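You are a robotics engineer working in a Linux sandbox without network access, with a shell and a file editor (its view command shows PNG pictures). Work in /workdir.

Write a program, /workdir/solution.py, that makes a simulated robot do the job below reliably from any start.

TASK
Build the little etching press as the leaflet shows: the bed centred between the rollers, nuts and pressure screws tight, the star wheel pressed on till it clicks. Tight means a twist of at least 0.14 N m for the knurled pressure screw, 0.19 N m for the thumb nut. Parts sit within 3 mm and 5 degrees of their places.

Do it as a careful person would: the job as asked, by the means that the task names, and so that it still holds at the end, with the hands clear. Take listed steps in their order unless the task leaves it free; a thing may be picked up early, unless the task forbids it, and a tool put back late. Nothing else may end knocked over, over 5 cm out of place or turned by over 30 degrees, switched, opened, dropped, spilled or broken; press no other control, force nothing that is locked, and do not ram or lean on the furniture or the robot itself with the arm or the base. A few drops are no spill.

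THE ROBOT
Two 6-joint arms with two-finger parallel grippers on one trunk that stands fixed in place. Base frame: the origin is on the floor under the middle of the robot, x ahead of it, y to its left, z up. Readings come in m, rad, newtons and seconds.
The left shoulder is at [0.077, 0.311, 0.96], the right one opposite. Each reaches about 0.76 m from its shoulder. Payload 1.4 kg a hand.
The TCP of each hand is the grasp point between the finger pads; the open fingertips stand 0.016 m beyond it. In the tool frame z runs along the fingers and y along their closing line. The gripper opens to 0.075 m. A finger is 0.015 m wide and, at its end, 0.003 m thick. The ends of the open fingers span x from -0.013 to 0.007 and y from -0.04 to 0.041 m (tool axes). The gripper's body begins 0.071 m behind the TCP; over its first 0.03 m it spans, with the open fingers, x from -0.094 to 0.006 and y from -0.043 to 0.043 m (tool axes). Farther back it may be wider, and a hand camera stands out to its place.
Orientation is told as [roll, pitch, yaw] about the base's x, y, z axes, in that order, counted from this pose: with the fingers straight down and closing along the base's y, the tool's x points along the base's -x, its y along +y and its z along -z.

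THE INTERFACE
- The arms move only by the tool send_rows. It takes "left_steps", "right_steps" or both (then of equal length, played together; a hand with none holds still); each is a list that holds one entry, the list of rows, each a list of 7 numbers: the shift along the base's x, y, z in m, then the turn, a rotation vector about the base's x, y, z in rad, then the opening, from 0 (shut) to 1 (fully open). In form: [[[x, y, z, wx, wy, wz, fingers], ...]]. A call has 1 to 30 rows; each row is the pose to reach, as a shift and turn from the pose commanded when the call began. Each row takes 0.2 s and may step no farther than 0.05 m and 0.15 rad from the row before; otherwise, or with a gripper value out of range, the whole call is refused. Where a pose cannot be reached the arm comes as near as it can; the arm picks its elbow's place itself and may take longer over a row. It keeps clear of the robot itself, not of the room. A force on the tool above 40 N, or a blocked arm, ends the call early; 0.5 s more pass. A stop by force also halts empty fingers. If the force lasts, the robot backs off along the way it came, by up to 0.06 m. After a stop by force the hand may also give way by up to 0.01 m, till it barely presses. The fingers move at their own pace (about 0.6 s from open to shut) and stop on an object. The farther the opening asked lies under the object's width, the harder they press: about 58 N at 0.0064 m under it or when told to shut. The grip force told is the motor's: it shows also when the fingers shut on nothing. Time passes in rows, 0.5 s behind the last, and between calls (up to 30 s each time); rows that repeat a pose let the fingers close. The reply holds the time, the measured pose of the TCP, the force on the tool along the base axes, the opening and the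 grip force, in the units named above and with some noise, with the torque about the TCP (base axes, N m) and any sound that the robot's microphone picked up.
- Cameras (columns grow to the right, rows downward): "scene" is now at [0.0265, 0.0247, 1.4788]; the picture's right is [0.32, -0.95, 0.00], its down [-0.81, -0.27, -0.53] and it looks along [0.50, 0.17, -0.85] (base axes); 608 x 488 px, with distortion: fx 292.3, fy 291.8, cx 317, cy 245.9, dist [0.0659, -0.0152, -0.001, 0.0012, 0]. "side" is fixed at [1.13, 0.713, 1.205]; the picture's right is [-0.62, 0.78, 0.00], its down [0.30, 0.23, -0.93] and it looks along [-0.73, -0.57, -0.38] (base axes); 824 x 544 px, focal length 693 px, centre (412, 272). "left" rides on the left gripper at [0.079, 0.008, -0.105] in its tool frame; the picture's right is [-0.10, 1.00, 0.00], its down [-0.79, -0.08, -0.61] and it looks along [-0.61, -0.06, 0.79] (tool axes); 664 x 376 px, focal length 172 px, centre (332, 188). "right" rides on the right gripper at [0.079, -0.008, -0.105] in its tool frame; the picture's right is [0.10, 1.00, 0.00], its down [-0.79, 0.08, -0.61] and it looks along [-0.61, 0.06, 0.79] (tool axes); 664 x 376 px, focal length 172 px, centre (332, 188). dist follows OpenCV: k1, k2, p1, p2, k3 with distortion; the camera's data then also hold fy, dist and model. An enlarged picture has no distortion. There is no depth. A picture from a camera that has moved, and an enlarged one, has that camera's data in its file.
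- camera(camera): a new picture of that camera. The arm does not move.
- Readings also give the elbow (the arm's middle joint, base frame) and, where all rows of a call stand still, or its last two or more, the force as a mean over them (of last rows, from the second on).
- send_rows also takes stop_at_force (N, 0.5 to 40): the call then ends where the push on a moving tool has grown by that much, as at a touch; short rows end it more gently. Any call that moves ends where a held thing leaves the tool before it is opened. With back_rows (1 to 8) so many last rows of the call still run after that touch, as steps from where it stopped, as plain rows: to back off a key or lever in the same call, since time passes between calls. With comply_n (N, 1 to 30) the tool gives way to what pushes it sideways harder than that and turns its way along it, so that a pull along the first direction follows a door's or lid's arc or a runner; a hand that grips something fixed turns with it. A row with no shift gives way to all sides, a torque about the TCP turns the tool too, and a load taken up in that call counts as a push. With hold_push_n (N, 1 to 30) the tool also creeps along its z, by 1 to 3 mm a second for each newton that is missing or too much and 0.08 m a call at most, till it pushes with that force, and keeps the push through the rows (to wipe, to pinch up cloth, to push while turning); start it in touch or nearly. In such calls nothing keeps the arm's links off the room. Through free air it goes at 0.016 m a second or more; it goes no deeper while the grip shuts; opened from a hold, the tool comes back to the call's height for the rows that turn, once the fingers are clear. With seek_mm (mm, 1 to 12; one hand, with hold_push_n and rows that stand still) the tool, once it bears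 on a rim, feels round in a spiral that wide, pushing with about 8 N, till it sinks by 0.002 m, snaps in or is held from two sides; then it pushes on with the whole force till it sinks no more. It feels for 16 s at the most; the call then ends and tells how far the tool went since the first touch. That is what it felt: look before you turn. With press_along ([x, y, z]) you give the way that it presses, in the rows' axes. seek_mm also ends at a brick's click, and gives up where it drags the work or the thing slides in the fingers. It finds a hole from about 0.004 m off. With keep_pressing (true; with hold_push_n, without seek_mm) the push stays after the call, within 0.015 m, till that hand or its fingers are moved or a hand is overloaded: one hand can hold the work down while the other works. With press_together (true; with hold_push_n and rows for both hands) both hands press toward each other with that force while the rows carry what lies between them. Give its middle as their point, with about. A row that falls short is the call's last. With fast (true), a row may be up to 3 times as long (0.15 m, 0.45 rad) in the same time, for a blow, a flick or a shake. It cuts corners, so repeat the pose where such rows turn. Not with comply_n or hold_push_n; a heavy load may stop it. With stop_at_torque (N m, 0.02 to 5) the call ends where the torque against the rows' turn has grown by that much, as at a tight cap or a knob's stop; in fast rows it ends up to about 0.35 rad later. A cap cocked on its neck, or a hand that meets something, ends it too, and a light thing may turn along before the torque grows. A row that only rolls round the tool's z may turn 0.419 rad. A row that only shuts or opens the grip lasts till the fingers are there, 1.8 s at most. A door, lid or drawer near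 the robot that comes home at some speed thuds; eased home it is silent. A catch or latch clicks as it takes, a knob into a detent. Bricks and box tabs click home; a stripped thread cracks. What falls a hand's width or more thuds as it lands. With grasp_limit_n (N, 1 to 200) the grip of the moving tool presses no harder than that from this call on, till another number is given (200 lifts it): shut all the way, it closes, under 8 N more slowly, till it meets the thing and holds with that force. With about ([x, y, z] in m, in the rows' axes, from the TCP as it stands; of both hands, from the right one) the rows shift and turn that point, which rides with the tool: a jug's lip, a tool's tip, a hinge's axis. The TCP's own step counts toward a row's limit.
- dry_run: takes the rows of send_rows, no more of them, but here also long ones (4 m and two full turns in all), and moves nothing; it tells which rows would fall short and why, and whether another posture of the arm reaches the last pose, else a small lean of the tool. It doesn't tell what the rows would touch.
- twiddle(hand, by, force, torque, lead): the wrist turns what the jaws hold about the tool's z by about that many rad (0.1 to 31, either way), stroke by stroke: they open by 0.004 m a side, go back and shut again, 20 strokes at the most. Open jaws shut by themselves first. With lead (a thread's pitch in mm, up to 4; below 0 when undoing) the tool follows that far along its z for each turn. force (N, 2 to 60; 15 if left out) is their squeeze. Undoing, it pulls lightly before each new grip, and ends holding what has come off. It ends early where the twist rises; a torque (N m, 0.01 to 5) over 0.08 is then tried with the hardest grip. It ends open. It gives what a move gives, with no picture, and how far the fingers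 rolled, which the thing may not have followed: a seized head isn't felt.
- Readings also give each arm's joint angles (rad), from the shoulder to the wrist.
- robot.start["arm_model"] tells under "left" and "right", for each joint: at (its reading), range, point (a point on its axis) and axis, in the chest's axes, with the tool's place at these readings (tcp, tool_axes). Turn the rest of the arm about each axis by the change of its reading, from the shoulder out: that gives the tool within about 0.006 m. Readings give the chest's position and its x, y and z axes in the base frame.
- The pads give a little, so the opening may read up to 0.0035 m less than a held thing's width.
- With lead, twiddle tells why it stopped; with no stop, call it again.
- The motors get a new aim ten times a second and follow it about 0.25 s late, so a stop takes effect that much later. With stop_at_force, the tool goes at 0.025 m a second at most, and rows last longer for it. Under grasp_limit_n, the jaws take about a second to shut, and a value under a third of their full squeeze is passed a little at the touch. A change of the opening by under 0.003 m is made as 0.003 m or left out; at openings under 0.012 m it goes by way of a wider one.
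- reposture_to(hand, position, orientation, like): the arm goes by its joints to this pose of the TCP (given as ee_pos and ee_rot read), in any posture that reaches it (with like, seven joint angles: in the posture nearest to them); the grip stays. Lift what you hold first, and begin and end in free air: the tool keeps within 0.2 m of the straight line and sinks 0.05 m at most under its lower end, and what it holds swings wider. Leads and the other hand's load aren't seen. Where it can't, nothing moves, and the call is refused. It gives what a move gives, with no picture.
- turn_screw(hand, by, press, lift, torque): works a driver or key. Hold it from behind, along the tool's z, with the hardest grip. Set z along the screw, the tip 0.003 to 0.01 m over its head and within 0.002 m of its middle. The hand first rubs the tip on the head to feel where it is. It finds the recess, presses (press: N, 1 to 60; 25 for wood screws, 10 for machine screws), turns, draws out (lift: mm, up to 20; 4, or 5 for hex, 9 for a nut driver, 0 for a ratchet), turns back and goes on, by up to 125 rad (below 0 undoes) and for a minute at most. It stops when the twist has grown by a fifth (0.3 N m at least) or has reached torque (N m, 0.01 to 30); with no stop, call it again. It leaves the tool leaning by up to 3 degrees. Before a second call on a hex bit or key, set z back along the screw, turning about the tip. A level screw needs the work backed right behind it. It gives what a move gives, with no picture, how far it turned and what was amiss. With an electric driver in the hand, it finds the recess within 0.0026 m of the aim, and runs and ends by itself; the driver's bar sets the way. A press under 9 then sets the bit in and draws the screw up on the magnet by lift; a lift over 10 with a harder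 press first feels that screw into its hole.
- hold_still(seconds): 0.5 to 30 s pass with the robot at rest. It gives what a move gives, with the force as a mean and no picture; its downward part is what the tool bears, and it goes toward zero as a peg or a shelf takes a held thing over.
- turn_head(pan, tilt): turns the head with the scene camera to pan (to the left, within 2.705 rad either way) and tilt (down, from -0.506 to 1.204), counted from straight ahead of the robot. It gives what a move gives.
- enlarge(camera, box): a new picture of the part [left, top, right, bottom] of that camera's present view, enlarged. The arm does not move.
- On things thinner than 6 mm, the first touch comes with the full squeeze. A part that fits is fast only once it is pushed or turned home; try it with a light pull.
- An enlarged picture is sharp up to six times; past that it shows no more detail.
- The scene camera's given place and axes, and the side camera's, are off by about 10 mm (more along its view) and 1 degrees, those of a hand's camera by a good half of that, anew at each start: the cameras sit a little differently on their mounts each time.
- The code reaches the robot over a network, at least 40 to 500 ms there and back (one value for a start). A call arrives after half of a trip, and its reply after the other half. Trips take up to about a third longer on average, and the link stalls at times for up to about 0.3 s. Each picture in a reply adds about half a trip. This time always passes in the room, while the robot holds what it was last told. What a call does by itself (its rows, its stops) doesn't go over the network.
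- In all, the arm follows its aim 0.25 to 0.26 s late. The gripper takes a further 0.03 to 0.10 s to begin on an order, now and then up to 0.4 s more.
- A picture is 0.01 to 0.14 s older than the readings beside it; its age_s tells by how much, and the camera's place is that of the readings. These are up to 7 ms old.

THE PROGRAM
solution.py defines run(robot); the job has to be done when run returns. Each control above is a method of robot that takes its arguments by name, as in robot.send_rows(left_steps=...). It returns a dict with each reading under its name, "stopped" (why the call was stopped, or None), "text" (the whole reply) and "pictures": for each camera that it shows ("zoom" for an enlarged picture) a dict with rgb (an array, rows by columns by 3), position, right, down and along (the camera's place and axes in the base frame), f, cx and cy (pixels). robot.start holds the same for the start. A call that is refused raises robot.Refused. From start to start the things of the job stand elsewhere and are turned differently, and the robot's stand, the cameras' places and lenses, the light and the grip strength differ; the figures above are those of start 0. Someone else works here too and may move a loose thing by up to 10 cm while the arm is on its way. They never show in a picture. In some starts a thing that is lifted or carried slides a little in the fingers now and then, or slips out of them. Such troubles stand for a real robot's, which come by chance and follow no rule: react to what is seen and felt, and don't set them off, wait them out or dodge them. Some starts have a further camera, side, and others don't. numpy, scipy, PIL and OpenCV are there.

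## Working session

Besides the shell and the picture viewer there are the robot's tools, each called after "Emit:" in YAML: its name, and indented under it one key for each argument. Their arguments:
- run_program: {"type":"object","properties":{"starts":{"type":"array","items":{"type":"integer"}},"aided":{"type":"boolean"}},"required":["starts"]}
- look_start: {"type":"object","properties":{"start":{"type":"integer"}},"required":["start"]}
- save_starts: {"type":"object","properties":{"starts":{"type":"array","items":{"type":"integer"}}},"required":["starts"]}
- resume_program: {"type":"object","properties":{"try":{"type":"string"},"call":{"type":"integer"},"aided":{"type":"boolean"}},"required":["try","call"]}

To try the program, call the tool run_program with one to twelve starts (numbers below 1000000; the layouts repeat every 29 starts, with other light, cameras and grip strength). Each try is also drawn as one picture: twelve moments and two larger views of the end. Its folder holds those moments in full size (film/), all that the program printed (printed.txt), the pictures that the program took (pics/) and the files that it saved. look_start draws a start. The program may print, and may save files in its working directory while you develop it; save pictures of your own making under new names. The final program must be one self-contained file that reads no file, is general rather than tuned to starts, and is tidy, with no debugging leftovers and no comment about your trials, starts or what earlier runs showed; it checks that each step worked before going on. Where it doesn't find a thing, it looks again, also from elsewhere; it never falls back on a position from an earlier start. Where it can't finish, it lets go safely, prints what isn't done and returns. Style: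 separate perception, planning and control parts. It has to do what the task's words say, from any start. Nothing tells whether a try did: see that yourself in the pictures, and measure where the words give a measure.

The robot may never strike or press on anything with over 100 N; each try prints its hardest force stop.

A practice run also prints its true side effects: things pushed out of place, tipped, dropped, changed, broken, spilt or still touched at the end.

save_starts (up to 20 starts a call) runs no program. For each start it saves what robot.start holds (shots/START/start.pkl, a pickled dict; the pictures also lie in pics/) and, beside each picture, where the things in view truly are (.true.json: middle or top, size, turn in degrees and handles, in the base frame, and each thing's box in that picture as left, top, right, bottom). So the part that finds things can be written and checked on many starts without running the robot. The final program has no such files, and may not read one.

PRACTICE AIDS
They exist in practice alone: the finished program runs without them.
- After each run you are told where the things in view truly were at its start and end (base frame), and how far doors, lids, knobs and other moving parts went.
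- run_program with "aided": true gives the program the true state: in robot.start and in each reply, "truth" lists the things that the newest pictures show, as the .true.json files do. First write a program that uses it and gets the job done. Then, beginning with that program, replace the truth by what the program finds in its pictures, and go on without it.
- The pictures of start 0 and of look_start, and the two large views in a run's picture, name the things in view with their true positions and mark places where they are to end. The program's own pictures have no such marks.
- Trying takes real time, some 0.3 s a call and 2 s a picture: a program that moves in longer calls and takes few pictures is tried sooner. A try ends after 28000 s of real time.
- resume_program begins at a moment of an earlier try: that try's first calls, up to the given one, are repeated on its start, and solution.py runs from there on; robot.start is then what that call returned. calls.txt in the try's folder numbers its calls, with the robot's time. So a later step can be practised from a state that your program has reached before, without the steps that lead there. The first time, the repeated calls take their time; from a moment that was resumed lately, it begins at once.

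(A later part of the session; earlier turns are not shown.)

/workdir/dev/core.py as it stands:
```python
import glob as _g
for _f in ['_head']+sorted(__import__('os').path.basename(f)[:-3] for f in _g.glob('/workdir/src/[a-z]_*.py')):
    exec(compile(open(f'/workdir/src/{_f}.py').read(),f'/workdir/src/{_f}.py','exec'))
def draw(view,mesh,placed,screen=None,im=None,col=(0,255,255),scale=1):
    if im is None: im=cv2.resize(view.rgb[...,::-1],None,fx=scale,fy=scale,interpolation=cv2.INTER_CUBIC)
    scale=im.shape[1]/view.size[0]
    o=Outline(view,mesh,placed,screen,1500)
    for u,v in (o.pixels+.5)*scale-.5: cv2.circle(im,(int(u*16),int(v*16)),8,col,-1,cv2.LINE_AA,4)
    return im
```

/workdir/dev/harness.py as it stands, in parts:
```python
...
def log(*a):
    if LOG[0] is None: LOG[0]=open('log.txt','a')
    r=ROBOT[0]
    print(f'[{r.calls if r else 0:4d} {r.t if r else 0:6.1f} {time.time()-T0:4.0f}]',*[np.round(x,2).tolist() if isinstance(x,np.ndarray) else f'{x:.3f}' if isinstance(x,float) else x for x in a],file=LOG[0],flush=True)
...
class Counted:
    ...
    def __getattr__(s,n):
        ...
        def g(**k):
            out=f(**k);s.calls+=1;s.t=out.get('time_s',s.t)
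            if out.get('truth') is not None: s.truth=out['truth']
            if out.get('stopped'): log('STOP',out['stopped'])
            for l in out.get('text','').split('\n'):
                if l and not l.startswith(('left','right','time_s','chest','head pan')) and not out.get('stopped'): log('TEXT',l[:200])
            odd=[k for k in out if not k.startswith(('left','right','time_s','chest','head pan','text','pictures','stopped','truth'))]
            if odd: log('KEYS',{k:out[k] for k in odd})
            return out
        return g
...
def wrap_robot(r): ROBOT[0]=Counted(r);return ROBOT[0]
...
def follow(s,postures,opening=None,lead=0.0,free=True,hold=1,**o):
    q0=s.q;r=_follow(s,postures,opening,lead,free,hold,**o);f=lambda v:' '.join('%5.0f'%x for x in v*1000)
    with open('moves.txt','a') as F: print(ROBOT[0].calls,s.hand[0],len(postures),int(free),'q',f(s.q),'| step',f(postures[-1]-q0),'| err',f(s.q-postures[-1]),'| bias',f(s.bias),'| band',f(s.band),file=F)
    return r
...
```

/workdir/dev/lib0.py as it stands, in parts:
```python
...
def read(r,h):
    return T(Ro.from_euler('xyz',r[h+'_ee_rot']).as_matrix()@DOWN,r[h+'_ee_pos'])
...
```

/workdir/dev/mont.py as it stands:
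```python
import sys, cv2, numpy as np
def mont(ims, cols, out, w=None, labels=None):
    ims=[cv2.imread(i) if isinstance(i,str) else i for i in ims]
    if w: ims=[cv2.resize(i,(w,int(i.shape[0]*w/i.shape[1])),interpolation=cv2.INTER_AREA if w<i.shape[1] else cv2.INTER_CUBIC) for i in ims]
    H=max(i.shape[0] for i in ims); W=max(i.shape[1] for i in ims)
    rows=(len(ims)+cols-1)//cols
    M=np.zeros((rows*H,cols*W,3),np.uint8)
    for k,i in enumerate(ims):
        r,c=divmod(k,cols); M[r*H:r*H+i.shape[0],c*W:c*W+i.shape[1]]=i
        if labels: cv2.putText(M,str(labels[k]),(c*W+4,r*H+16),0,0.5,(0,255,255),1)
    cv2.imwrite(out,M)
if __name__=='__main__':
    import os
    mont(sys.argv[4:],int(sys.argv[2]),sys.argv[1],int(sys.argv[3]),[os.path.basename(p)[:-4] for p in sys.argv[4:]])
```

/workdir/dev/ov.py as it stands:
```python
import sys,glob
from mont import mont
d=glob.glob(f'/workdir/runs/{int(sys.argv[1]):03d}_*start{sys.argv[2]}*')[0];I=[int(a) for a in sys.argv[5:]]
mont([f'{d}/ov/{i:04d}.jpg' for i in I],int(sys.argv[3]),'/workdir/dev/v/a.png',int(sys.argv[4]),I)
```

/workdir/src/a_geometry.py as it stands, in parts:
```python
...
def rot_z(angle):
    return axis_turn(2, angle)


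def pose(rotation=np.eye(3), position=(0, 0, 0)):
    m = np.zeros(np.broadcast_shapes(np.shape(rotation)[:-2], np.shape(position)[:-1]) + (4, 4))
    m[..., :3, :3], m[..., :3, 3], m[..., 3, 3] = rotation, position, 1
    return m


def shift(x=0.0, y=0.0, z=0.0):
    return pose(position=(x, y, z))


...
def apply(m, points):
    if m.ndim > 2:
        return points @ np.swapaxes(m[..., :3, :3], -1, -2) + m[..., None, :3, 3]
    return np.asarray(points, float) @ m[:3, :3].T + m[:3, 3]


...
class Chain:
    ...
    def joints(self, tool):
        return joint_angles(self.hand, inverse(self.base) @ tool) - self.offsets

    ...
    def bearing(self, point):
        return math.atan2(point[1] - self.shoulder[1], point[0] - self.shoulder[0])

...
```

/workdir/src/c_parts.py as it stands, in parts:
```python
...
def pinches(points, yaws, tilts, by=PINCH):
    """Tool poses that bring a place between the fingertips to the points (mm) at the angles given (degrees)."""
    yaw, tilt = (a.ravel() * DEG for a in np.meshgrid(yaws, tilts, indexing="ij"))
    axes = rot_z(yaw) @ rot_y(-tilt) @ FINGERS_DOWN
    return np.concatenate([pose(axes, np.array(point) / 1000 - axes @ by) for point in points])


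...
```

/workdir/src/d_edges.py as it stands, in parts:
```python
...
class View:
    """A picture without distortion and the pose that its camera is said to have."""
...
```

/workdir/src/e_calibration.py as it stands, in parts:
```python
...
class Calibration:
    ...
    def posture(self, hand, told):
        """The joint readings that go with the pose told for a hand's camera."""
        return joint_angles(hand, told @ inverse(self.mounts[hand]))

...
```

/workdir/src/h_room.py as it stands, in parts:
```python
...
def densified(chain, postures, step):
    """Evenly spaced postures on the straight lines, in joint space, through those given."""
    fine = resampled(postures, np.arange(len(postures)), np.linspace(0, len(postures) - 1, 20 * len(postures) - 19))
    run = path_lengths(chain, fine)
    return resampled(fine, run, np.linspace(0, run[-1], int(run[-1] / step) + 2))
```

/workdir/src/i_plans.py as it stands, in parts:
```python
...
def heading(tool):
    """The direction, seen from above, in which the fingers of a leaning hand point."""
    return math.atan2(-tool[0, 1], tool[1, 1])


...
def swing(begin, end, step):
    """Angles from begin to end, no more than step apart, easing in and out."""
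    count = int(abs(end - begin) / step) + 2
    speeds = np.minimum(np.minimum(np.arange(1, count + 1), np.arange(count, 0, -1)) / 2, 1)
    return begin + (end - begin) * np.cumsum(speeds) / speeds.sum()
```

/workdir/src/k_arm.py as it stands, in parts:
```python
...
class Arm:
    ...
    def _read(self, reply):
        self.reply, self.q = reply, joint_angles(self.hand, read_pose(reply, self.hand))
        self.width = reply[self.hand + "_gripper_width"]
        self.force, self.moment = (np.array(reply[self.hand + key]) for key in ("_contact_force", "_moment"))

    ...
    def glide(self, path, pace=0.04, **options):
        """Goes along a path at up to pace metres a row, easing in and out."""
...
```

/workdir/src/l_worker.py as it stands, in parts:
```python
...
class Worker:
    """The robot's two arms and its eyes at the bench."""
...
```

```bash
cd /workdir; cut -c1-200 runs/026_start17/log.txt | head -70
```

```text
[   0  566.3    0] RESUME /workdir/runs/021_start17/state_open.pkl
[ 429  566.3    0] stroke right 96.174 -43.826 60.000
[ 433  573.6    5] TEXT 2.02 times; it has an f, cx and cy of its own
[ 433  573.6    5] KEYS {'2.02 times; it has an f, cx and cy of its own': ''}
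[ 433  573.6    5] track 1 right 0.75 n619 f348 innov [0.7, -0.6, -0.2, -0.2, 0.2, -2.7] resid [0.6, -0.6, -0.1, -0.2, 0.2, -2.2]
[ 434  573.6    6] TEXT 4.66 times; it has an f, cx and cy of its own
[ 434  573.6    6] KEYS {'4.66 times; it has an f, cx and cy of its own': ''}
[ 434  573.6    7] close 2 right thumb nut 0.75 n272 f803 [1.9, 1.3, -0.5, 0.9, -7.3, 0.0]
[ 434  573.6    7] close 3 right stand 0.70 n134 f803 [0.0, 0.3, -0.3, 4.2, -0.4, -1.8]
[ 434  573.6    7] height [2.1, 1.7, 6.6]
[ 436  576.2    8] TEXT 5.22 times; it has an f, cx and cy of its own
[ 436  576.2    8] KEYS {'5.22 times; it has an f, cx and cy of its own': ''}
[ 436  576.2    8] close 4 right thumb nut 0.77 n279 f900 [0.6, -0.1, 0.2, -2.2, -9.6, 0.0]
[ 437  578.2   10]   back [26.5, 1.3, 12.4]
[ 440  583.6   18]   forth [7.2, 14.3, 3.8] F [-1.5, -1.6, -0.6] M [-0.02, -0.02, -0.02] w 0.0000 44.100 h 6.6
[ 441  583.6   19] TEXT 5.25 times; it has an f, cx and cy of its own
[ 441  583.6   19] KEYS {'5.25 times; it has an f, cx and cy of its own': ''}
[ 441  583.6   19] TRUTH turn [([0.532, -0.073, 0.916], -100.0, 2)] F [-1.5, -1.6, -0.6] M [-0.02, -0.02, -0.02] w 0.0000 44.100
[ 442  585.8   22] TEXT heard: thud
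[ 442  585.8   22] KEYS {'heard': 'thud'}
[ 442  585.8   22]   back [2.3, -3.6, -2.9]
[ 445  590.9   25]   forth [-2.0, 3.5, 0.0] F [-1.6, -1.5, 0.0] M [0.02, -0.04, 0.05] w 0.0000 11.300 h 6.6
[ 446  590.9   26] TEXT 5.10 times; it has an f, cx and cy of its own
[ 446  590.9   26] KEYS {'5.10 times; it has an f, cx and cy of its own': ''}
[ 446  590.9   26] TRUTH turn [] F [-1.6, -1.5, 0.0] M [0.02, -0.04, 0.05] w 0.0000 11.300
[ 450  596.7   30] TEXT 1.97 times; it has an f, cx and cy of its own
[ 450  596.7   30] KEYS {'1.97 times; it has an f, cx and cy of its own': ''}
[ 450  596.7   30] track 5 right 0.75 n729 f339 innov [0.2, -0.8, -0.6, -0.7, 1.4, -2.4] resid [0.2, -0.8, -0.5, -0.7, 1.2, -2.0]
[ 451  596.7   31] TEXT 4.92 times; it has an f, cx and cy of its own
[ 451  596.7   31] KEYS {'4.92 times; it has an f, cx and cy of its own': ''}
[ 451  596.7   31] close 6 right thumb nut 0.68 n280 f849 [4.7, -7.0, -3.6, -5.8, 41.0, 0.0]
[ 451  596.7   31] close 7 right stand 0.69 n143 f849 [0.2, 0.8, -0.6, 5.7, -0.8, -0.9]
[ 451  596.7   31] height [4.7, -6.8, 4.1]
[ 453  599.2   33] TEXT 5.30 times; it has an f, cx and cy of its own
[ 453  599.2   33] KEYS {'5.30 times; it has an f, cx and cy of its own': ''}
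[ 453  599.2   33] close 8 right thumb nut 0.47 n190 f914 None
[ 454  601.4   35]   back [16.2, 1.3, 4.4]
[ 457  606.7   40]   forth [11.2, 14.1, 2.7] F [-1.7, -2.1, -0.9] M [0.03, -0.03, 0.04] w 0.0000 0.100 h 4.0
[ 458  606.7   41] TEXT 4.84 times; it has an f, cx and cy of its own
[ 458  606.7   41] KEYS {'4.84 times; it has an f, cx and cy of its own': ''}
[ 458  606.7   41] TRUTH turn [] F [-1.7, -2.1, -0.9] M [0.03, -0.03, 0.04] w 0.0000 0.100
[ 459  609.0   44]   back [6.1, -2.8, 0.5]
[ 461  612.9   48]   forth [-5.1, 7.6, -2.0] F [-2.7, -1.5, 0.6] M [0.01, -0.02, 0.14] w 0.0053 35.600 h 4.0
[ 462  612.9   49] TEXT 5.38 times; it has an f, cx and cy of its own
[ 462  612.9   49] KEYS {'5.38 times; it has an f, cx and cy of its own': ''}
[ 462  612.9   49] TRUTH turn [] F [-2.7, -1.5, 0.6] M [0.01, -0.02, 0.14] w 0.0053 35.600
[ 466  618.2   53] TEXT 1.87 times; it has an f, cx and cy of its own
[ 466  618.2   53] KEYS {'1.87 times; it has an f, cx and cy of its own': ''}
[ 466  618.2   53] track 9 right 0.75 n723 f322 innov [0.4, -0.8, -0.4, -0.8, 0.6, -2.3] resid [0.4, -0.7, -0.3, -0.7, 0.6, -2.0]
[ 467  618.2   54] TEXT 4.81 times; it has an f, cx and cy of its own
[ 467  618.2   54] KEYS {'4.81 times; it has an f, cx and cy of its own': ''}
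[ 467  618.2   54] close 10 right thumb nut 0.64 n279 f829 [4.1, -0.7, -1.6, -5.8, 39.7, 0.0]
[ 467  618.2   54] close 11 right stand 0.66 n150 f829 [0.3, 0.9, -0.9, 6.6, -1.5, -1.7]
[ 467  618.2   54] height [4.2, -0.6, 3.8]
[ 469  620.8   56] TEXT 5.27 times; it has an f, cx and cy of its own
[ 469  620.8   56] KEYS {'5.27 times; it has an f, cx and cy of its own': ''}
[ 469  620.8   56] close 12 right thumb nut 0.49 n166 f909 None
[ 470  622.9   57]   back [16.5, 3.5, 5.9]
[ 473  629.0   64] STOP stopped in row 11 (right hand): the held thing left the tool; the commanded pose is now the measured one
[ 473  629.0   64]   forth [1.4, 4.8, -1.0] F [-0.7, 0.9, 0.9] M [0.02, 0.0, -0.01] w 0.0000 2.400 h 3.8
[ 474  629.0   65] TEXT 5.19 times; it has an f, cx and cy of its own
[ 474  629.0   65] KEYS {'5.19 times; it has an f, cx and cy of its own': ''}
[ 474  629.0   65] TRUTH turn [] F [-0.7, 0.9, 0.9] M [0.02, 0.0, -0.01] w 0.0000 2.400
[ 475  631.4   70]   back [2.9, -3.4, 1.2]
[ 478  636.5   74]   forth [-2.1, 3.9, -2.0] F [-3.6, -1.6, 0.0] M [0.01, -0.04, 0.16] w 0.0053 35.100 h 3.8
[ 479  636.5   75] TEXT 5.17 times; it has an f, cx and cy of its own
[ 479  636.5   75] KEYS {'5.17 times; it has an f, cx and cy of its own': ''}
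[ 479  636.5   75] TRUTH turn [] F [-3.6, -1.6, 0.0] M [0.01, -0.04, 0.16] w 0.0053 35.100
[ 483  641.9   78] TEXT 1.95 times; it has an f, cx and cy of its own
[ 483  641.9   78] KEYS {'1.95 times; it has an f, cx and cy of its own': ''}
```

```bash
cd /workdir; head -40 runs/026_start17/moves.txt | cut -c1-170; cd dev; python ov.py 026 17 3 500 2 6 10
```

```text
430 r 2 0 q   583  1052   394  1419  2239  1096 | step     0     0     0     0     0     0 | err     1    -2   -48     8    -0    -2 | bias     2    -6   -11    -5     3 
431 r 7 1 q   585  1103   385  1501  2241  1095 | step    -0    73   -34   117    -0    -0 | err     2   -22    25   -35     3    -1 | bias     2    -2   -15    -2     3 
432 r 15 1 q   441   371  1870  -112  1552   -79 | step  -146  -742  1492 -1614  -686 -1174 | err     2     9    -7     2    -4    -0 | bias     2    -5   -13    -2     4
435 r 5 1 q   437   414  1900  -185  1564   -79 | step    -3    39    38   -81     3    -0 | err    -1     4    -9     8     9     1 | bias     2    -6   -10    -4     1 
437 r 6 1 q   195   990   746  1102   540 -1372 | step  -239   584 -1133  1409 -1046 -1361 | err    -4    -8   -21  -121    22    67 | bias     3    -4    -7    -1    -2 
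438 r 2 1 q   190   994   741  1110   506 -1406 | step     0     0    40    82   -33     0 | err    -5     4   -45   -74    -0   -33 | bias     3    -4    -3     3    -2 
439 r 2 1 q   190   997   735  1120   502 -1433 | step     6     0    37    90     0     0 | err    -6     3   -42   -80    -4   -27 | bias     5    -4     1     6    -2 
440 r 11 0 q   685   990   766  1141  2575  1191 | step   486    -9    45    91  2089  2700 | err     9     1   -13   -71   -16   -76 | bias     5    -4     1     6    -2
442 r 7 1 q   320   458  1825   -95  1150  -330 | step  -367  -533  1055 -1231 -1464 -1549 | err     2     2     4    -5    39    28 | bias     4    -4    -0     8    -6 
443 r 2 1 q   323   457  1826   -95  1110  -344 | step     0     0     0    -8   -25     0 | err     3    -1     1     8   -15   -14 | bias     4    -4    -0     5    -2 
444 r 2 1 q   319   457  1825   -95  1109  -360 | step    -6     0     0    -7     0    -2 | err     2     0    -1     7    -1   -13 | bias     4    -4    -0     3    -2 
445 r 10 0 q   559   452  1824   -88  1984   184 | step   236    -3    -3     7   889   558 | err     4    -3     2    -0   -14   -14 | bias     4    -4    -0     3    -2
447 r 4 0 q   559   451  1823   -81  1993   188 | step     0     0     0     0     0     0 | err    -0    -0    -1     7     9     4 | bias     4    -4    -0     3    -2 
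448 r 4 1 q   558   406  1777     6  1992   189 | step    -0   -35   -44    79    -0    -0 | err    -1   -10    -1     7    -1     1 | bias     4    -1    -0     1    -2 
449 r 7 1 q   438   384  1869  -105  1545   -86 | step  -122   -34    86  -117  -438  -269 | err     2    11     6     5    -9    -5 | bias     3    -4    -2    -1     0 
452 r 4 1 q   418   411  1924  -204  1529   -94 | step   -21    25    57  -103    -8    -4 | err     1     2    -2     5    -8    -5 | bias     3    -5    -1    -2     3 
454 r 6 1 q   183   995   769  1149   539 -1400 | step  -237   595 -1159  1449 -1014 -1378 | err     1   -11     4   -97    24    72 | bias     2    -2    -3     2    -1 
455 r 2 1 q   186   993   794  1226   519 -1417 | step     0     0    16    57   -18     0 | err     3    -2     9    21    -1   -17 | bias     2    -2    -5    -2    -0 
456 r 2 1 q   182   999   761  1229   514 -1441 | step    -6     0     0   -15    -9   -10 | err     2     6   -33    18     4   -15 | bias     2    -2    -5    -6    -2 
457 r 11 0 q   664   951   858  1052  2564  1166 | step   480   -53   112   -91  2074  2682 | err     2     4   -15   -86   -24   -74 | bias     2    -2    -5    -6    -2
459 r 7 1 q   300   463  1823  -101  1134  -337 | step  -366  -494   977 -1152 -1469 -1536 | err     1     7   -13    -1    39    33 | bias     1    -4    -2    -5    -5 
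460 r 2 1 q   301   463  1821   -86  1094  -358 | step     0     0     0    12   -28    -1 | err     1    -0    -2     3   -13   -19 | bias     1    -4    -2    -6    -2 
461 r 10 0 q   545   445  1850  -103  1951   172 | step   236   -15    28   -26   889   545 | err     9    -3     2     9   -31   -15 | bias     1    -4    -2    -6    -2
463 r 3 0 q   547   445  1851  -103  1959   179 | step     0     0     0     0     0     0 | err     1    -1     1    -1     8     7 | bias     1    -4    -2    -6    -2 
464 r 4 1 q   545   405  1803   -18  1958   180 | step    -0   -37   -43    79    -0    -0 | err    -1    -3    -5     6    -0     1 | bias     1    -3    -0    -8    -2 
465 r 7 1 q   412   384  1876  -129  1528   -94 | step  -129   -36    82  -110  -421  -269 | err    -4    16    -8    -1    -9    -4 | bias     3    -7     2    -7     1 
468 r 4 1 q   430   416  1917  -212  1555   -86 | step    19    34    36   -77    22    11 | err    -1    -2     4    -6     5    -4 | bias     3    -6     1    -6    -0 
470 r 6 1 q   198   997   765  1125   538 -1375 | step  -236   589 -1148  1434 -1038 -1361 | err     4    -8    -4   -96    20    72 | bias     2    -4     2    -2    -4 
471 r 2 1 q   201   996   790  1206   521 -1393 | step     0     0    12    66     0     0 | err     3    -1    13    14   -16   -18 | bias     2    -4    -1    -6    -4 
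472 r 2 1 q   197   993   795  1181   515 -1406 | step    -8     0     0   -12    -6   -10 | err     3    -3     6   -13    -0    -3 | bias     1    -4    -1    -2    -4 
473 r 11 0 q   674   969   834  1139  2576  1241 | step   475   -11    12     3  2075  2665 | err     2   -13    26   -45   -14   -18 | bias     1    -4    -1    -2    -4
475 r 8 1 q   313   459  1835  -119  1137  -341 | step  -361  -504   992 -1241 -1469 -1602 | err    -0    -5     9   -17    30    20 | bias     1    -2    -4     2    -7 
476 r 2 1 q   324   459  1835  -104  1113  -358 | step     8     0     0     7     0     0 | err     4    -0    -0     8   -24   -17 | bias    -0    -2    -4    -1    -7 
477 r 2 1 q   325   459  1836  -117  1142  -360 | step     0     0     0    -6    26     0 | err     1    -0     1    -8     2    -1 | bias    -0    -2    -4     1    -8 
478 r 10 0 q   552   461  1836  -110  1966   163 | step   224     2    -6    14   852   554 | err     2    -0     6    -7   -28   -32 | bias    -0    -2    -4     1    -8
480 r 3 0 q   550   461  1833  -106  1964   158 | step     0     0     0     0     0     0 | err    -2    -0    -2     3    -1    -5 | bias    -0    -2    -4     1    -8 
481 r 4 1 q   549   425  1789   -22  1961   153 | step    -0   -36   -42    79    -0    -0 | err    -1     1    -2     5    -3    -5 | bias    -0    -2    -3    -0    -8 
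482 r 7 1 q   431   393  1865  -118  1534   -98 | step  -119   -45    82  -103  -411  -236 | err    -0    13    -6     7   -16   -15 | bias    -0    -6    -2    -2    -4 
485 r 4 1 q   452   409  1931  -213  1568   -81 | step    20    14    68   -96    33    25 | err     2     3    -2     1     1    -8 | bias    -1    -7    -1    -3    -5 
487 r 6 1 q   206   955   857  1067   535 -1368 | step  -245   545 -1065  1365 -1049 -1341 | err    -2     0    -9   -85    16    54 | bias    -1    -7     2     1    -8 
```

View /workdir/dev/v/a.png

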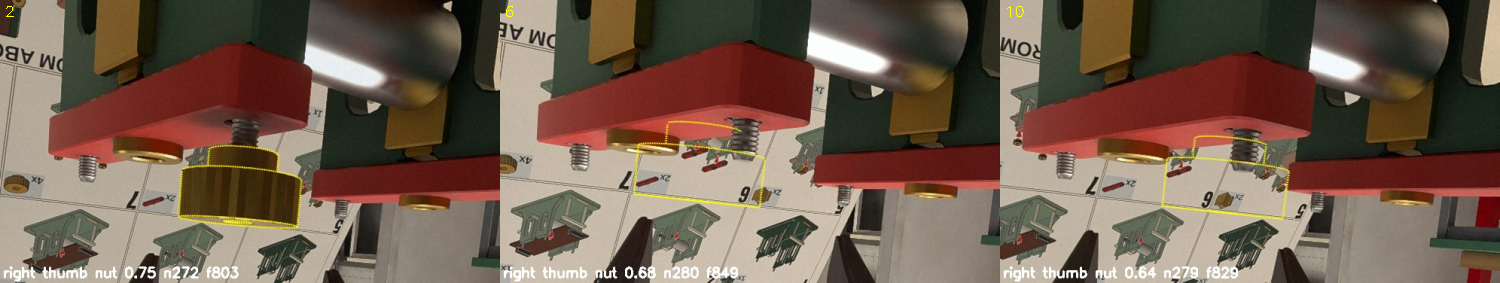

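```bash
cd /workdir; python - <<'E'
s=open('dev/harness.py').read()
s=s.replace("""            for l in out.get('text','').split('\\n'):
""","""            for l in out.get('text','').split('\\n') if n!='enlarge' else ():
""").replace("""            if odd: log('KEYS',{k:out[k] for k in odd})
""","")
open('dev/harness.py','w').write(s)
E
cat > solution.py <<'E'
import sys; sys.path.insert(0,'/workdir/dev')
from harness import *
def run(robot):
    robot=wrap_robot(robot);w=Worker(robot);arm=w.arms['right'];ch=arm.chain
    at=shift(.45,-.25,1.0);g=pinches([(0,0,0)],(0,),(55,))[0];mid=ch.bearing(at[:3,3])
    tools=lambda y:pose(rot_z(y),at[:3,3])@g
    arm.glide(densified(ch,[arm.q,ch.joints(tools(mid))],.01))
    q0=arm.q.copy()
    for j,a in ((0,.25),(1,.25),(2,.25),(3,.4),(4,.4),(5,.4)):
        for sgn in (1,-1):
            e=np.eye(6)[j]*a*sgn;start=arm.q.copy();t0=robot.t
            arm.follow([start+e],free=False,hold=0,fast=True);S=[(robot.t,arm.q[j])]
            for i in range(4):
                p=robot.enlarge(camera='right',box=[0,0,100,60])['pictures']['zoom'];S.append((robot.t,w.calibration.posture('right',View(p).told)[j]))
            arm._read(robot.hold_still(seconds=.5))
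            log('joint',j+1,sgn,['%.2f %.0f'%(t-t0,(arm.q[j]-v)*1000*sgn) for t,v in S])
    for step in (.15,.3):
      for dt in (0,.06,.12,.18):
        for sgn in (1,-1):
            arm.follow(ch.joints(tools(swing(heading(arm.tool),mid-sgn*.9,.14))),free=False)
            ys=mid+sgn*np.arange(-.9+step,.61,step);Q=ch.joints(tools(ys));V=np.diff(np.r_[[ch.joints(tools(mid-sgn*.9))],Q],axis=0)/.2
            lead=(V+np.r_[V[1:],V[:1]*0])/2*dt*[0,0,0,1,1,1];lead[-1]=V[-1]*dt*[0,0,0,.5,.5,.5]
            arm.follow(list(Q)+[Q[-1]],lead=np.r_[lead,lead[:1]*0] if dt else 0.,free=False,hold=0,fast=True) if 0 else None
            lead[-1]=0;arm.follow(Q,lead=lead,free=False,hold=0,fast=True);a=arm.tool;qa=arm.q
            arm._read(robot.hold_still(seconds=.8))
            log('swing',step,dt,sgn,'pinch moved',(rot_z(-ys[-1])@(apply(arm.tool,PINCH)-apply(a,PINCH))*1000).round(1),'joints',((arm.q-qa)*1000).round(),'speed',V[-1])
E
```

```text
(no output)
```

Emit:
run_program:
  starts: [0,17]

```text
start 0: the program ran to its end; ended at 140 s after 121 calls; force stops 0; side effects: none; picture: runs/027_start0/film.png
truly, at the start (base frame, m): press stand middle [0.424, 0.134, 0.825], turned 95.0 degrees; long drive roller middle [0.345, 0.425, 0.765], turned 6.0 degrees; short pressure roller middle [0.422, 0.432, 0.765], turned 167.0 degrees; press bed middle [0.495, 0.295, 0.751], turned -90.0 degrees; bearing block middle [0.317, -0.131, 0.754], turned -45.0 degrees; bridge middle [0.649, 0.407, 0.748], turned -15.0 degrees; bearing block middle [0.497, -0.239, 0.754], turned -16.0 degrees; bridge middle [0.523, 0.562, 0.748], turned 83.0 degrees; knurled pressure screw middle [0.611, -0.204, 0.768], turned -98.0 degrees; thumb nut middle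 [0.388, -0.128, 0.747], turned -110.0 degrees; thumb nut middle [0.37, -0.072, 0.747], turned -68.0 degrees; knurled pressure screw middle [0.603, -0.263, 0.768], turned -98.0 degrees; thumb nut middle [0.426, -0.184, 0.747], turned -81.0 degrees; thumb nut middle [0.439, -0.259, 0.747], turned -118.0 degrees; star wheel middle [0.511, -0.046, 0.754], turned -39.0 degrees; roller cradle middle [0.384, 0.435, 0.747], turned -94.0 degrees
truly, at the end (base frame, m): press stand middle [0.424, 0.134, 0.825], turned 95.0 degrees; long drive roller middle [0.345, 0.425, 0.765], turned 6.0 degrees; short pressure roller middle [0.422, 0.432, 0.765], turned 167.0 degrees; press bed middle [0.495, 0.295, 0.751], turned -90.0 degrees; bearing block middle [0.317, -0.131, 0.754], turned -45.0 degrees; bridge middle [0.649, 0.407, 0.748], turned -15.0 degrees; bearing block middle [0.497, -0.239, 0.754], turned -16.0 degrees; bridge middle [0.523, 0.562, 0.748], turned 83.0 degrees; knurled pressure screw middle [0.611, -0.204, 0.768], turned -98.0 degrees; thumb nut middle [0.388, -0.128, 0.747], turned -110.0 degrees; thumb nut middle [0.37, -0.072, 0.747], turned -68.0 degrees; knurled pressure screw middle [0.603, -0.263, 0.768], turned -98.0 degrees; thumb nut middle [0.426, -0.184, 0.747], turned -81.0 degrees; thumb nut middle [0.439, -0.259, 0.747], turned -118.0 degrees; star wheel middle [0.511, -0.046, 0.754], turned -39.0 degrees; screw holder middle [0.607, -0.233, 0.75], turned -98.0 degrees

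start 17: the program ran to its end; ended at 123 s after 121 calls; force stops 0; side effects: none; picture: runs/027_start17/film.png
truly, at the start (base frame, m): press stand middle [0.584, -0.02, 0.825], turned -97.0 degrees; long drive roller middle [0.49, 0.316, 0.765], turned 9.0 degrees; short pressure roller middle [0.566, 0.326, 0.765], turned 169.0 degrees; press bed middle [0.527, 0.159, 0.751], turned -94.0 degrees; bearing block middle [0.423, -0.099, 0.754], turned 33.0 degrees; bridge middle [0.735, 0.446, 0.748], turned 25.0 degrees; bearing block middle [0.489, -0.197, 0.754], turned 125.0 degrees; bridge middle [0.786, 0.306, 0.748], turned 77.0 degrees; knurled pressure screw middle [0.696, -0.372, 0.768], turned -96.0 degrees; thumb nut middle [0.462, -0.327, 0.747], turned -117.0 degrees; thumb nut middle [0.513, -0.299, 0.747], turned -98.0 degrees; knurled pressure screw middle [0.689, -0.431, 0.768], turned -96.0 degrees; thumb nut middle [0.561, -0.423, 0.747], turned -96.0 degrees; thumb nut middle [0.414, -0.354, 0.747], turned -103.0 degrees; star wheel middle [0.664, -0.239, 0.754], turned -39.0 degrees; roller cradle middle [0.528, 0.327, 0.747], turned -91.0 degrees
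truly, at the end (base frame, m): press stand middle [0.584, -0.02, 0.825], turned -97.0 degrees; long drive roller middle [0.49, 0.316, 0.765], turned 9.0 degrees; short pressure roller middle [0.566, 0.326, 0.765], turned 169.0 degrees; press bed middle [0.527, 0.159, 0.751], turned -94.0 degrees; bearing block middle [0.423, -0.099, 0.754], turned 33.0 degrees; bridge middle [0.735, 0.446, 0.748], turned 25.0 degrees; bearing block middle [0.489, -0.197, 0.754], turned 125.0 degrees; bridge middle [0.786, 0.306, 0.748], turned 77.0 degrees; knurled pressure screw middle [0.696, -0.372, 0.768], turned -96.0 degrees; thumb nut middle [0.462, -0.327, 0.747], turned -117.0 degrees; thumb nut middle [0.513, -0.299, 0.747], turned -98.0 degrees; knurled pressure screw middle [0.689, -0.431, 0.768], turned -96.0 degrees; thumb nut middle [0.561, -0.423, 0.747], turned -96.0 degrees; thumb nut middle [0.414, -0.354, 0.747], turned -103.0 degrees; star wheel middle [0.664, -0.239, 0.754], turned -39.0 degrees; roller cradle middle [0.528, 0.327, 0.747], turned -91.0 degrees
```

```bash
cd /workdir; cut -c1-200 runs/027_start0/log.txt;  cut -c1-200 runs/027_start17/log.txt
```

```text
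[   7    6.8    6] joint 1 1 ['1.00 2', '1.00 0', '1.00 0', '1.00 0', '1.00 0']
[  13   10.4   10] joint 1 -1 ['1.00 3', '1.00 1', '1.00 1', '1.00 1', '1.00 1']
[  19   14.3   15] joint 2 1 ['1.10 -0', '1.10 -1', '1.10 -1', '1.10 -1', '1.10 -1']
[  25   18.0   19] joint 2 -1 ['0.90 1', '0.90 1', '0.90 1', '0.90 1', '0.90 1']
[  31   21.6   22] joint 3 1 ['0.90 0', '0.90 1', '0.90 1', '0.90 1', '0.90 1']
[  37   25.4   27] joint 3 -1 ['1.00 3', '1.00 -1', '1.00 -1', '1.00 -1', '1.00 -1']
[  43   29.1   31] joint 4 1 ['0.90 57', '0.90 6', '0.90 0', '0.90 0', '0.90 0']
[  49   32.9   35] joint 4 -1 ['1.00 66', '1.00 13', '1.00 -1', '1.00 -2', '1.00 -2']
[  55   36.6   39] joint 5 1 ['1.00 59', '1.00 9', '1.00 3', '1.00 2', '1.00 2']
[  61   40.4   44] joint 5 -1 ['1.00 68', '1.00 12', '1.00 -0', '1.00 -1', '1.00 -1']
[  67   44.4   47] joint 6 1 ['1.20 17', '1.20 3', '1.20 0', '1.20 1', '1.20 1']
[  73   48.2   51] joint 6 -1 ['1.00 66', '1.00 7', '1.00 -0', '1.00 -1', '1.00 -1']
[  76   55.0   55] swing 0.150 0 1 pinch moved [-0.3, 6.4, -1.0] joints [0.0, 0.0, 0.0, 21.0, -33.0, -30.0] speed [-0.22, 0.29, -0.35, 0.49, -0.71, -0.79]
[  79   61.1   58] swing 0.150 0 -1 pinch moved [-0.8, -6.3, -0.7] joints [0.0, -1.0, -1.0, 24.0, 30.0, 31.0] speed [0.22, 0.29, -0.35, 0.49, 0.71, 0.79]
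[  82   67.2   62] swing 0.150 0.060 1 pinch moved [-0.6, 5.0, -0.9] joints [-1.0, -1.0, 2.0, 16.0, -27.0, -25.0] speed [-0.22, 0.29, -0.35, 0.49, -0.71, -0.79]
[  85   73.3   65] swing 0.150 0.060 -1 pinch moved [-0.9, -4.7, -0.9] joints [1.0, -1.0, 1.0, 17.0, 24.0, 26.0] speed [0.22, 0.29, -0.35, 0.49, 0.71, 0.79]
[  88   79.3   68] swing 0.150 0.120 1 pinch moved [0.1, 2.9, -0.6] joints [-1.0, 4.0, -4.0, 14.0, -19.0, -18.0] speed [-0.22, 0.29, -0.35, 0.49, -0.71, -0.79]
[  91   85.4   72] swing 0.150 0.120 -1 pinch moved [-0.3, -3.5, -1.4] joints [1.0, 4.0, -2.0, 15.0, 19.0, 17.0] speed [0.22, 0.29, -0.35, 0.49, 0.71, 0.79]
[  94   91.5   75] swing 0.150 0.180 1 pinch moved [-0.7, 1.7, -0.5] joints [-1.0, 1.0, -3.0, 13.0, -9.0, -14.0] speed [-0.22, 0.29, -0.35, 0.49, -0.71, -0.79]
[  97   97.6   79] swing 0.150 0.180 -1 pinch moved [-0.7, -2.0, -0.9] joints [1.0, 3.0, -4.0, 16.0, 9.0, 11.0] speed [0.22, 0.29, -0.35, 0.49, 0.71, 0.79]
[ 100  102.7   81] swing 0.300 0 1 pinch moved [0.6, 11.3, -0.4] joints [-0.0, -0.0, 0.0, 31.0, -65.0, -57.0] speed [-0.48, 0.5, -0.6, 0.81, -1.49, -1.49]
[ 103  108.0   84] swing 0.300 0 -1 pinch moved [0.3, -10.8, -0.9] joints [-0.0, 1.0, -2.0, 35.0, 60.0, 59.0] speed [0.48, 0.5, -0.6, 0.81, 1.49, 1.49]
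[ 106  113.3   87] swing 0.300 0.060 1 pinch moved [0.4, 1.6, 0.6] joints [1.0, -2.0, 0.0, 2.0, -7.0, -8.0] speed [-0.48, 0.5, -0.6, 0.81, -1.49, -1.49]
[ 109  118.5   90] swing 0.300 0.060 -1 pinch moved [-0.5, -8.8, -1.4] joints [-1.0, -0.0, -0.0, 30.0, 43.0, 44.0] speed [0.48, 0.5, -0.6, 0.81, 1.49, 1.49]
[ 112  123.7   93] swing 0.300 0.120 1 pinch moved [-1.1, 7.0, -0.8] joints [-2.0, 0.0, -3.0, 30.0, -38.0, -37.0] speed [-0.48, 0.5, -0.6, 0.81, -1.49, -1.49]
[ 115  128.9   96] swing 0.300 0.120 -1 pinch moved [-0.6, -6.7, -0.6] joints [1.0, -1.0, 1.0, 21.0, 36.0, 32.0] speed [0.48, 0.5, -0.6, 0.81, 1.49, 1.49]
[ 118  134.2   99] swing 0.300 0.180 1 pinch moved [-1.6, 4.9, -1.9] joints [-1.0, 3.0, -4.0, 27.0, -23.0, -24.0] speed [-0.48, 0.5, -0.6, 0.81, -1.49, -1.49]
[ 121  139.4  102] swing 0.300 0.180 -1 pinch moved [-1.1, -4.1, -1.2] joints [0.0, 1.0, -1.0, 20.0, 18.0, 19.0] speed [0.48, 0.5, -0.6, 0.81, 1.49, 1.49]
[   7    5.8    6] joint 1 1 ['0.90 2', '0.90 -0', '0.90 -1', '0.90 -1', '0.90 -1']
[  13    8.6    9] joint 1 -1 ['0.90 2', '0.90 1', '0.90 0', '0.90 0', '0.90 0']
[  19   11.4   13] joint 2 1 ['0.80 1', '0.80 -0', '0.80 -0', '0.80 -0', '0.80 -0']
[  25   14.2   17] joint 2 -1 ['0.80 -0', '0.80 0', '0.80 0', '0.80 0', '0.80 0']
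[  31   17.1   20] joint 3 1 ['0.90 -0', '0.90 -0', '0.90 0', '0.90 0', '0.90 0']
[  37   19.9   24] joint 3 -1 ['0.90 0', '0.90 2', '0.90 2', '0.90 2', '0.90 2']
[  43   22.7   27] joint 4 1 ['0.90 56', '0.90 19', '0.90 4', '0.90 2', '0.90 2']
[  49   25.6   31] joint 4 -1 ['1.00 27', '1.00 6', '1.00 -1', '1.00 -2', '1.00 -2']
[  55   28.4   35] joint 5 1 ['0.90 57', '0.90 20', '0.90 3', '0.90 -1', '0.90 -2']
[  61   31.2   39] joint 5 -1 ['0.90 59', '0.90 25', '0.90 7', '0.90 4', '0.90 3']
[  67   34.0   42] joint 6 1 ['0.90 66', '0.90 27', '0.90 7', '0.90 1', '0.90 0']
[  73   36.8   46] joint 6 -1 ['0.90 64', '0.90 26', '0.90 6', '0.90 1', '0.90 -0']
[  76   43.3   50] swing 0.150 0 1 pinch moved [-0.3, 6.0, -0.6] joints [-0.0, -1.0, 2.0, 18.0, -32.0, -32.0] speed [-0.22, 0.29, -0.35, 0.49, -0.71, -0.79]
[  79   49.3   53] swing 0.150 0 -1 pinch moved [-0.1, -2.3, 0.0] joints [2.0, 4.0, -7.0, 17.0, 19.0, 20.0] speed [0.22, 0.29, -0.35, 0.49, 0.71, 0.79]
[  82   55.0   56] swing 0.150 0.060 1 pinch moved [-0.2, 4.7, -0.7] joints [-1.0, 2.0, -2.0, 18.0, -29.0, -27.0] speed [-0.22, 0.29, -0.35, 0.49, -0.71, -0.79]
[  85   60.8   59] swing 0.150 0.060 -1 pinch moved [-1.2, -4.7, -1.5] joints [3.0, 1.0, 1.0, 19.0, 29.0, 29.0] speed [0.22, 0.29, -0.35, 0.49, 0.71, 0.79]
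[  88   66.5   63] swing 0.150 0.120 1 pinch moved [-0.6, 3.3, -0.9] joints [-0.0, -0.0, 1.0, 13.0, -16.0, -17.0] speed [-0.22, 0.29, -0.35, 0.49, -0.71, -0.79]
[  91   72.2   66] swing 0.150 0.120 -1 pinch moved [-0.5, -3.6, -1.0] joints [-1.0, 1.0, -1.0, 15.0, 16.0, 19.0] speed [0.22, 0.29, -0.35, 0.49, 0.71, 0.79]
[  94   77.9   69] swing 0.150 0.180 1 pinch moved [-0.4, 2.8, -0.9] joints [1.0, 1.0, -1.0, 12.0, -12.0, -13.0] speed [-0.22, 0.29, -0.35, 0.49, -0.71, -0.79]
[  97   83.6   72] swing 0.150 0.180 -1 pinch moved [-0.8, -1.7, -0.7] joints [2.0, 1.0, -2.0, 11.0, 10.0, 11.0] speed [0.22, 0.29, -0.35, 0.49, 0.71, 0.79]
[ 100   88.3   75] swing 0.300 0 1 pinch moved [0.2, 12.1, -1.2] joints [-0.0, 3.0, -4.0, 41.0, -67.0, -64.0] speed [-0.48, 0.5, -0.6, 0.81, -1.49, -1.49]
[ 103   93.1   78] swing 0.300 0 -1 pinch moved [0.6, -11.0, -0.7] joints [-0.0, 0.0, -0.0, 32.0, 63.0, 62.0] speed [0.48, 0.5, -0.6, 0.81, 1.49, 1.49]
[ 106   97.8   81] swing 0.300 0.060 1 pinch moved [-0.4, 8.9, -0.7] joints [-1.0, 2.0, -5.0, 36.0, -51.0, -52.0] speed [-0.48, 0.5, -0.6, 0.81, -1.49, -1.49]
[ 109  102.6   83] swing 0.300 0.060 -1 pinch moved [-0.0, -5.2, -0.6] joints [-1.0, 1.0, -1.0, 18.0, 25.0, 24.0] speed [0.48, 0.5, -0.6, 0.81, 1.49, 1.49]
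[ 112  107.7   86] swing 0.300 0.120 1 pinch moved [-0.7, 7.5, -1.2] joints [-2.0, -1.0, 2.0, 23.0, -42.0, -37.0] speed [-0.48, 0.5, -0.6, 0.81, -1.49, -1.49]
[ 115  112.6   89] swing 0.300 0.120 -1 pinch moved [0.4, -7.2, -0.1] joints [1.0, 4.0, -7.0, 29.0, 44.0, 40.0] speed [0.48, 0.5, -0.6, 0.81, 1.49, 1.49]
[ 118  117.5   92] swing 0.300 0.180 1 pinch moved [-0.8, 4.5, -0.8] joints [-2.0, 0.0, 1.0, 16.0, -26.0, -19.0] speed [-0.48, 0.5, -0.6, 0.81, -1.49, -1.49]
[ 121  122.5   94] swing 0.300 0.180 -1 pinch moved [-0.8, -3.8, -0.5] joints [1.0, -1.0, -0.0, 16.0, 20.0, 20.0] speed [0.48, 0.5, -0.6, 0.81, 1.49, 1.49]
```

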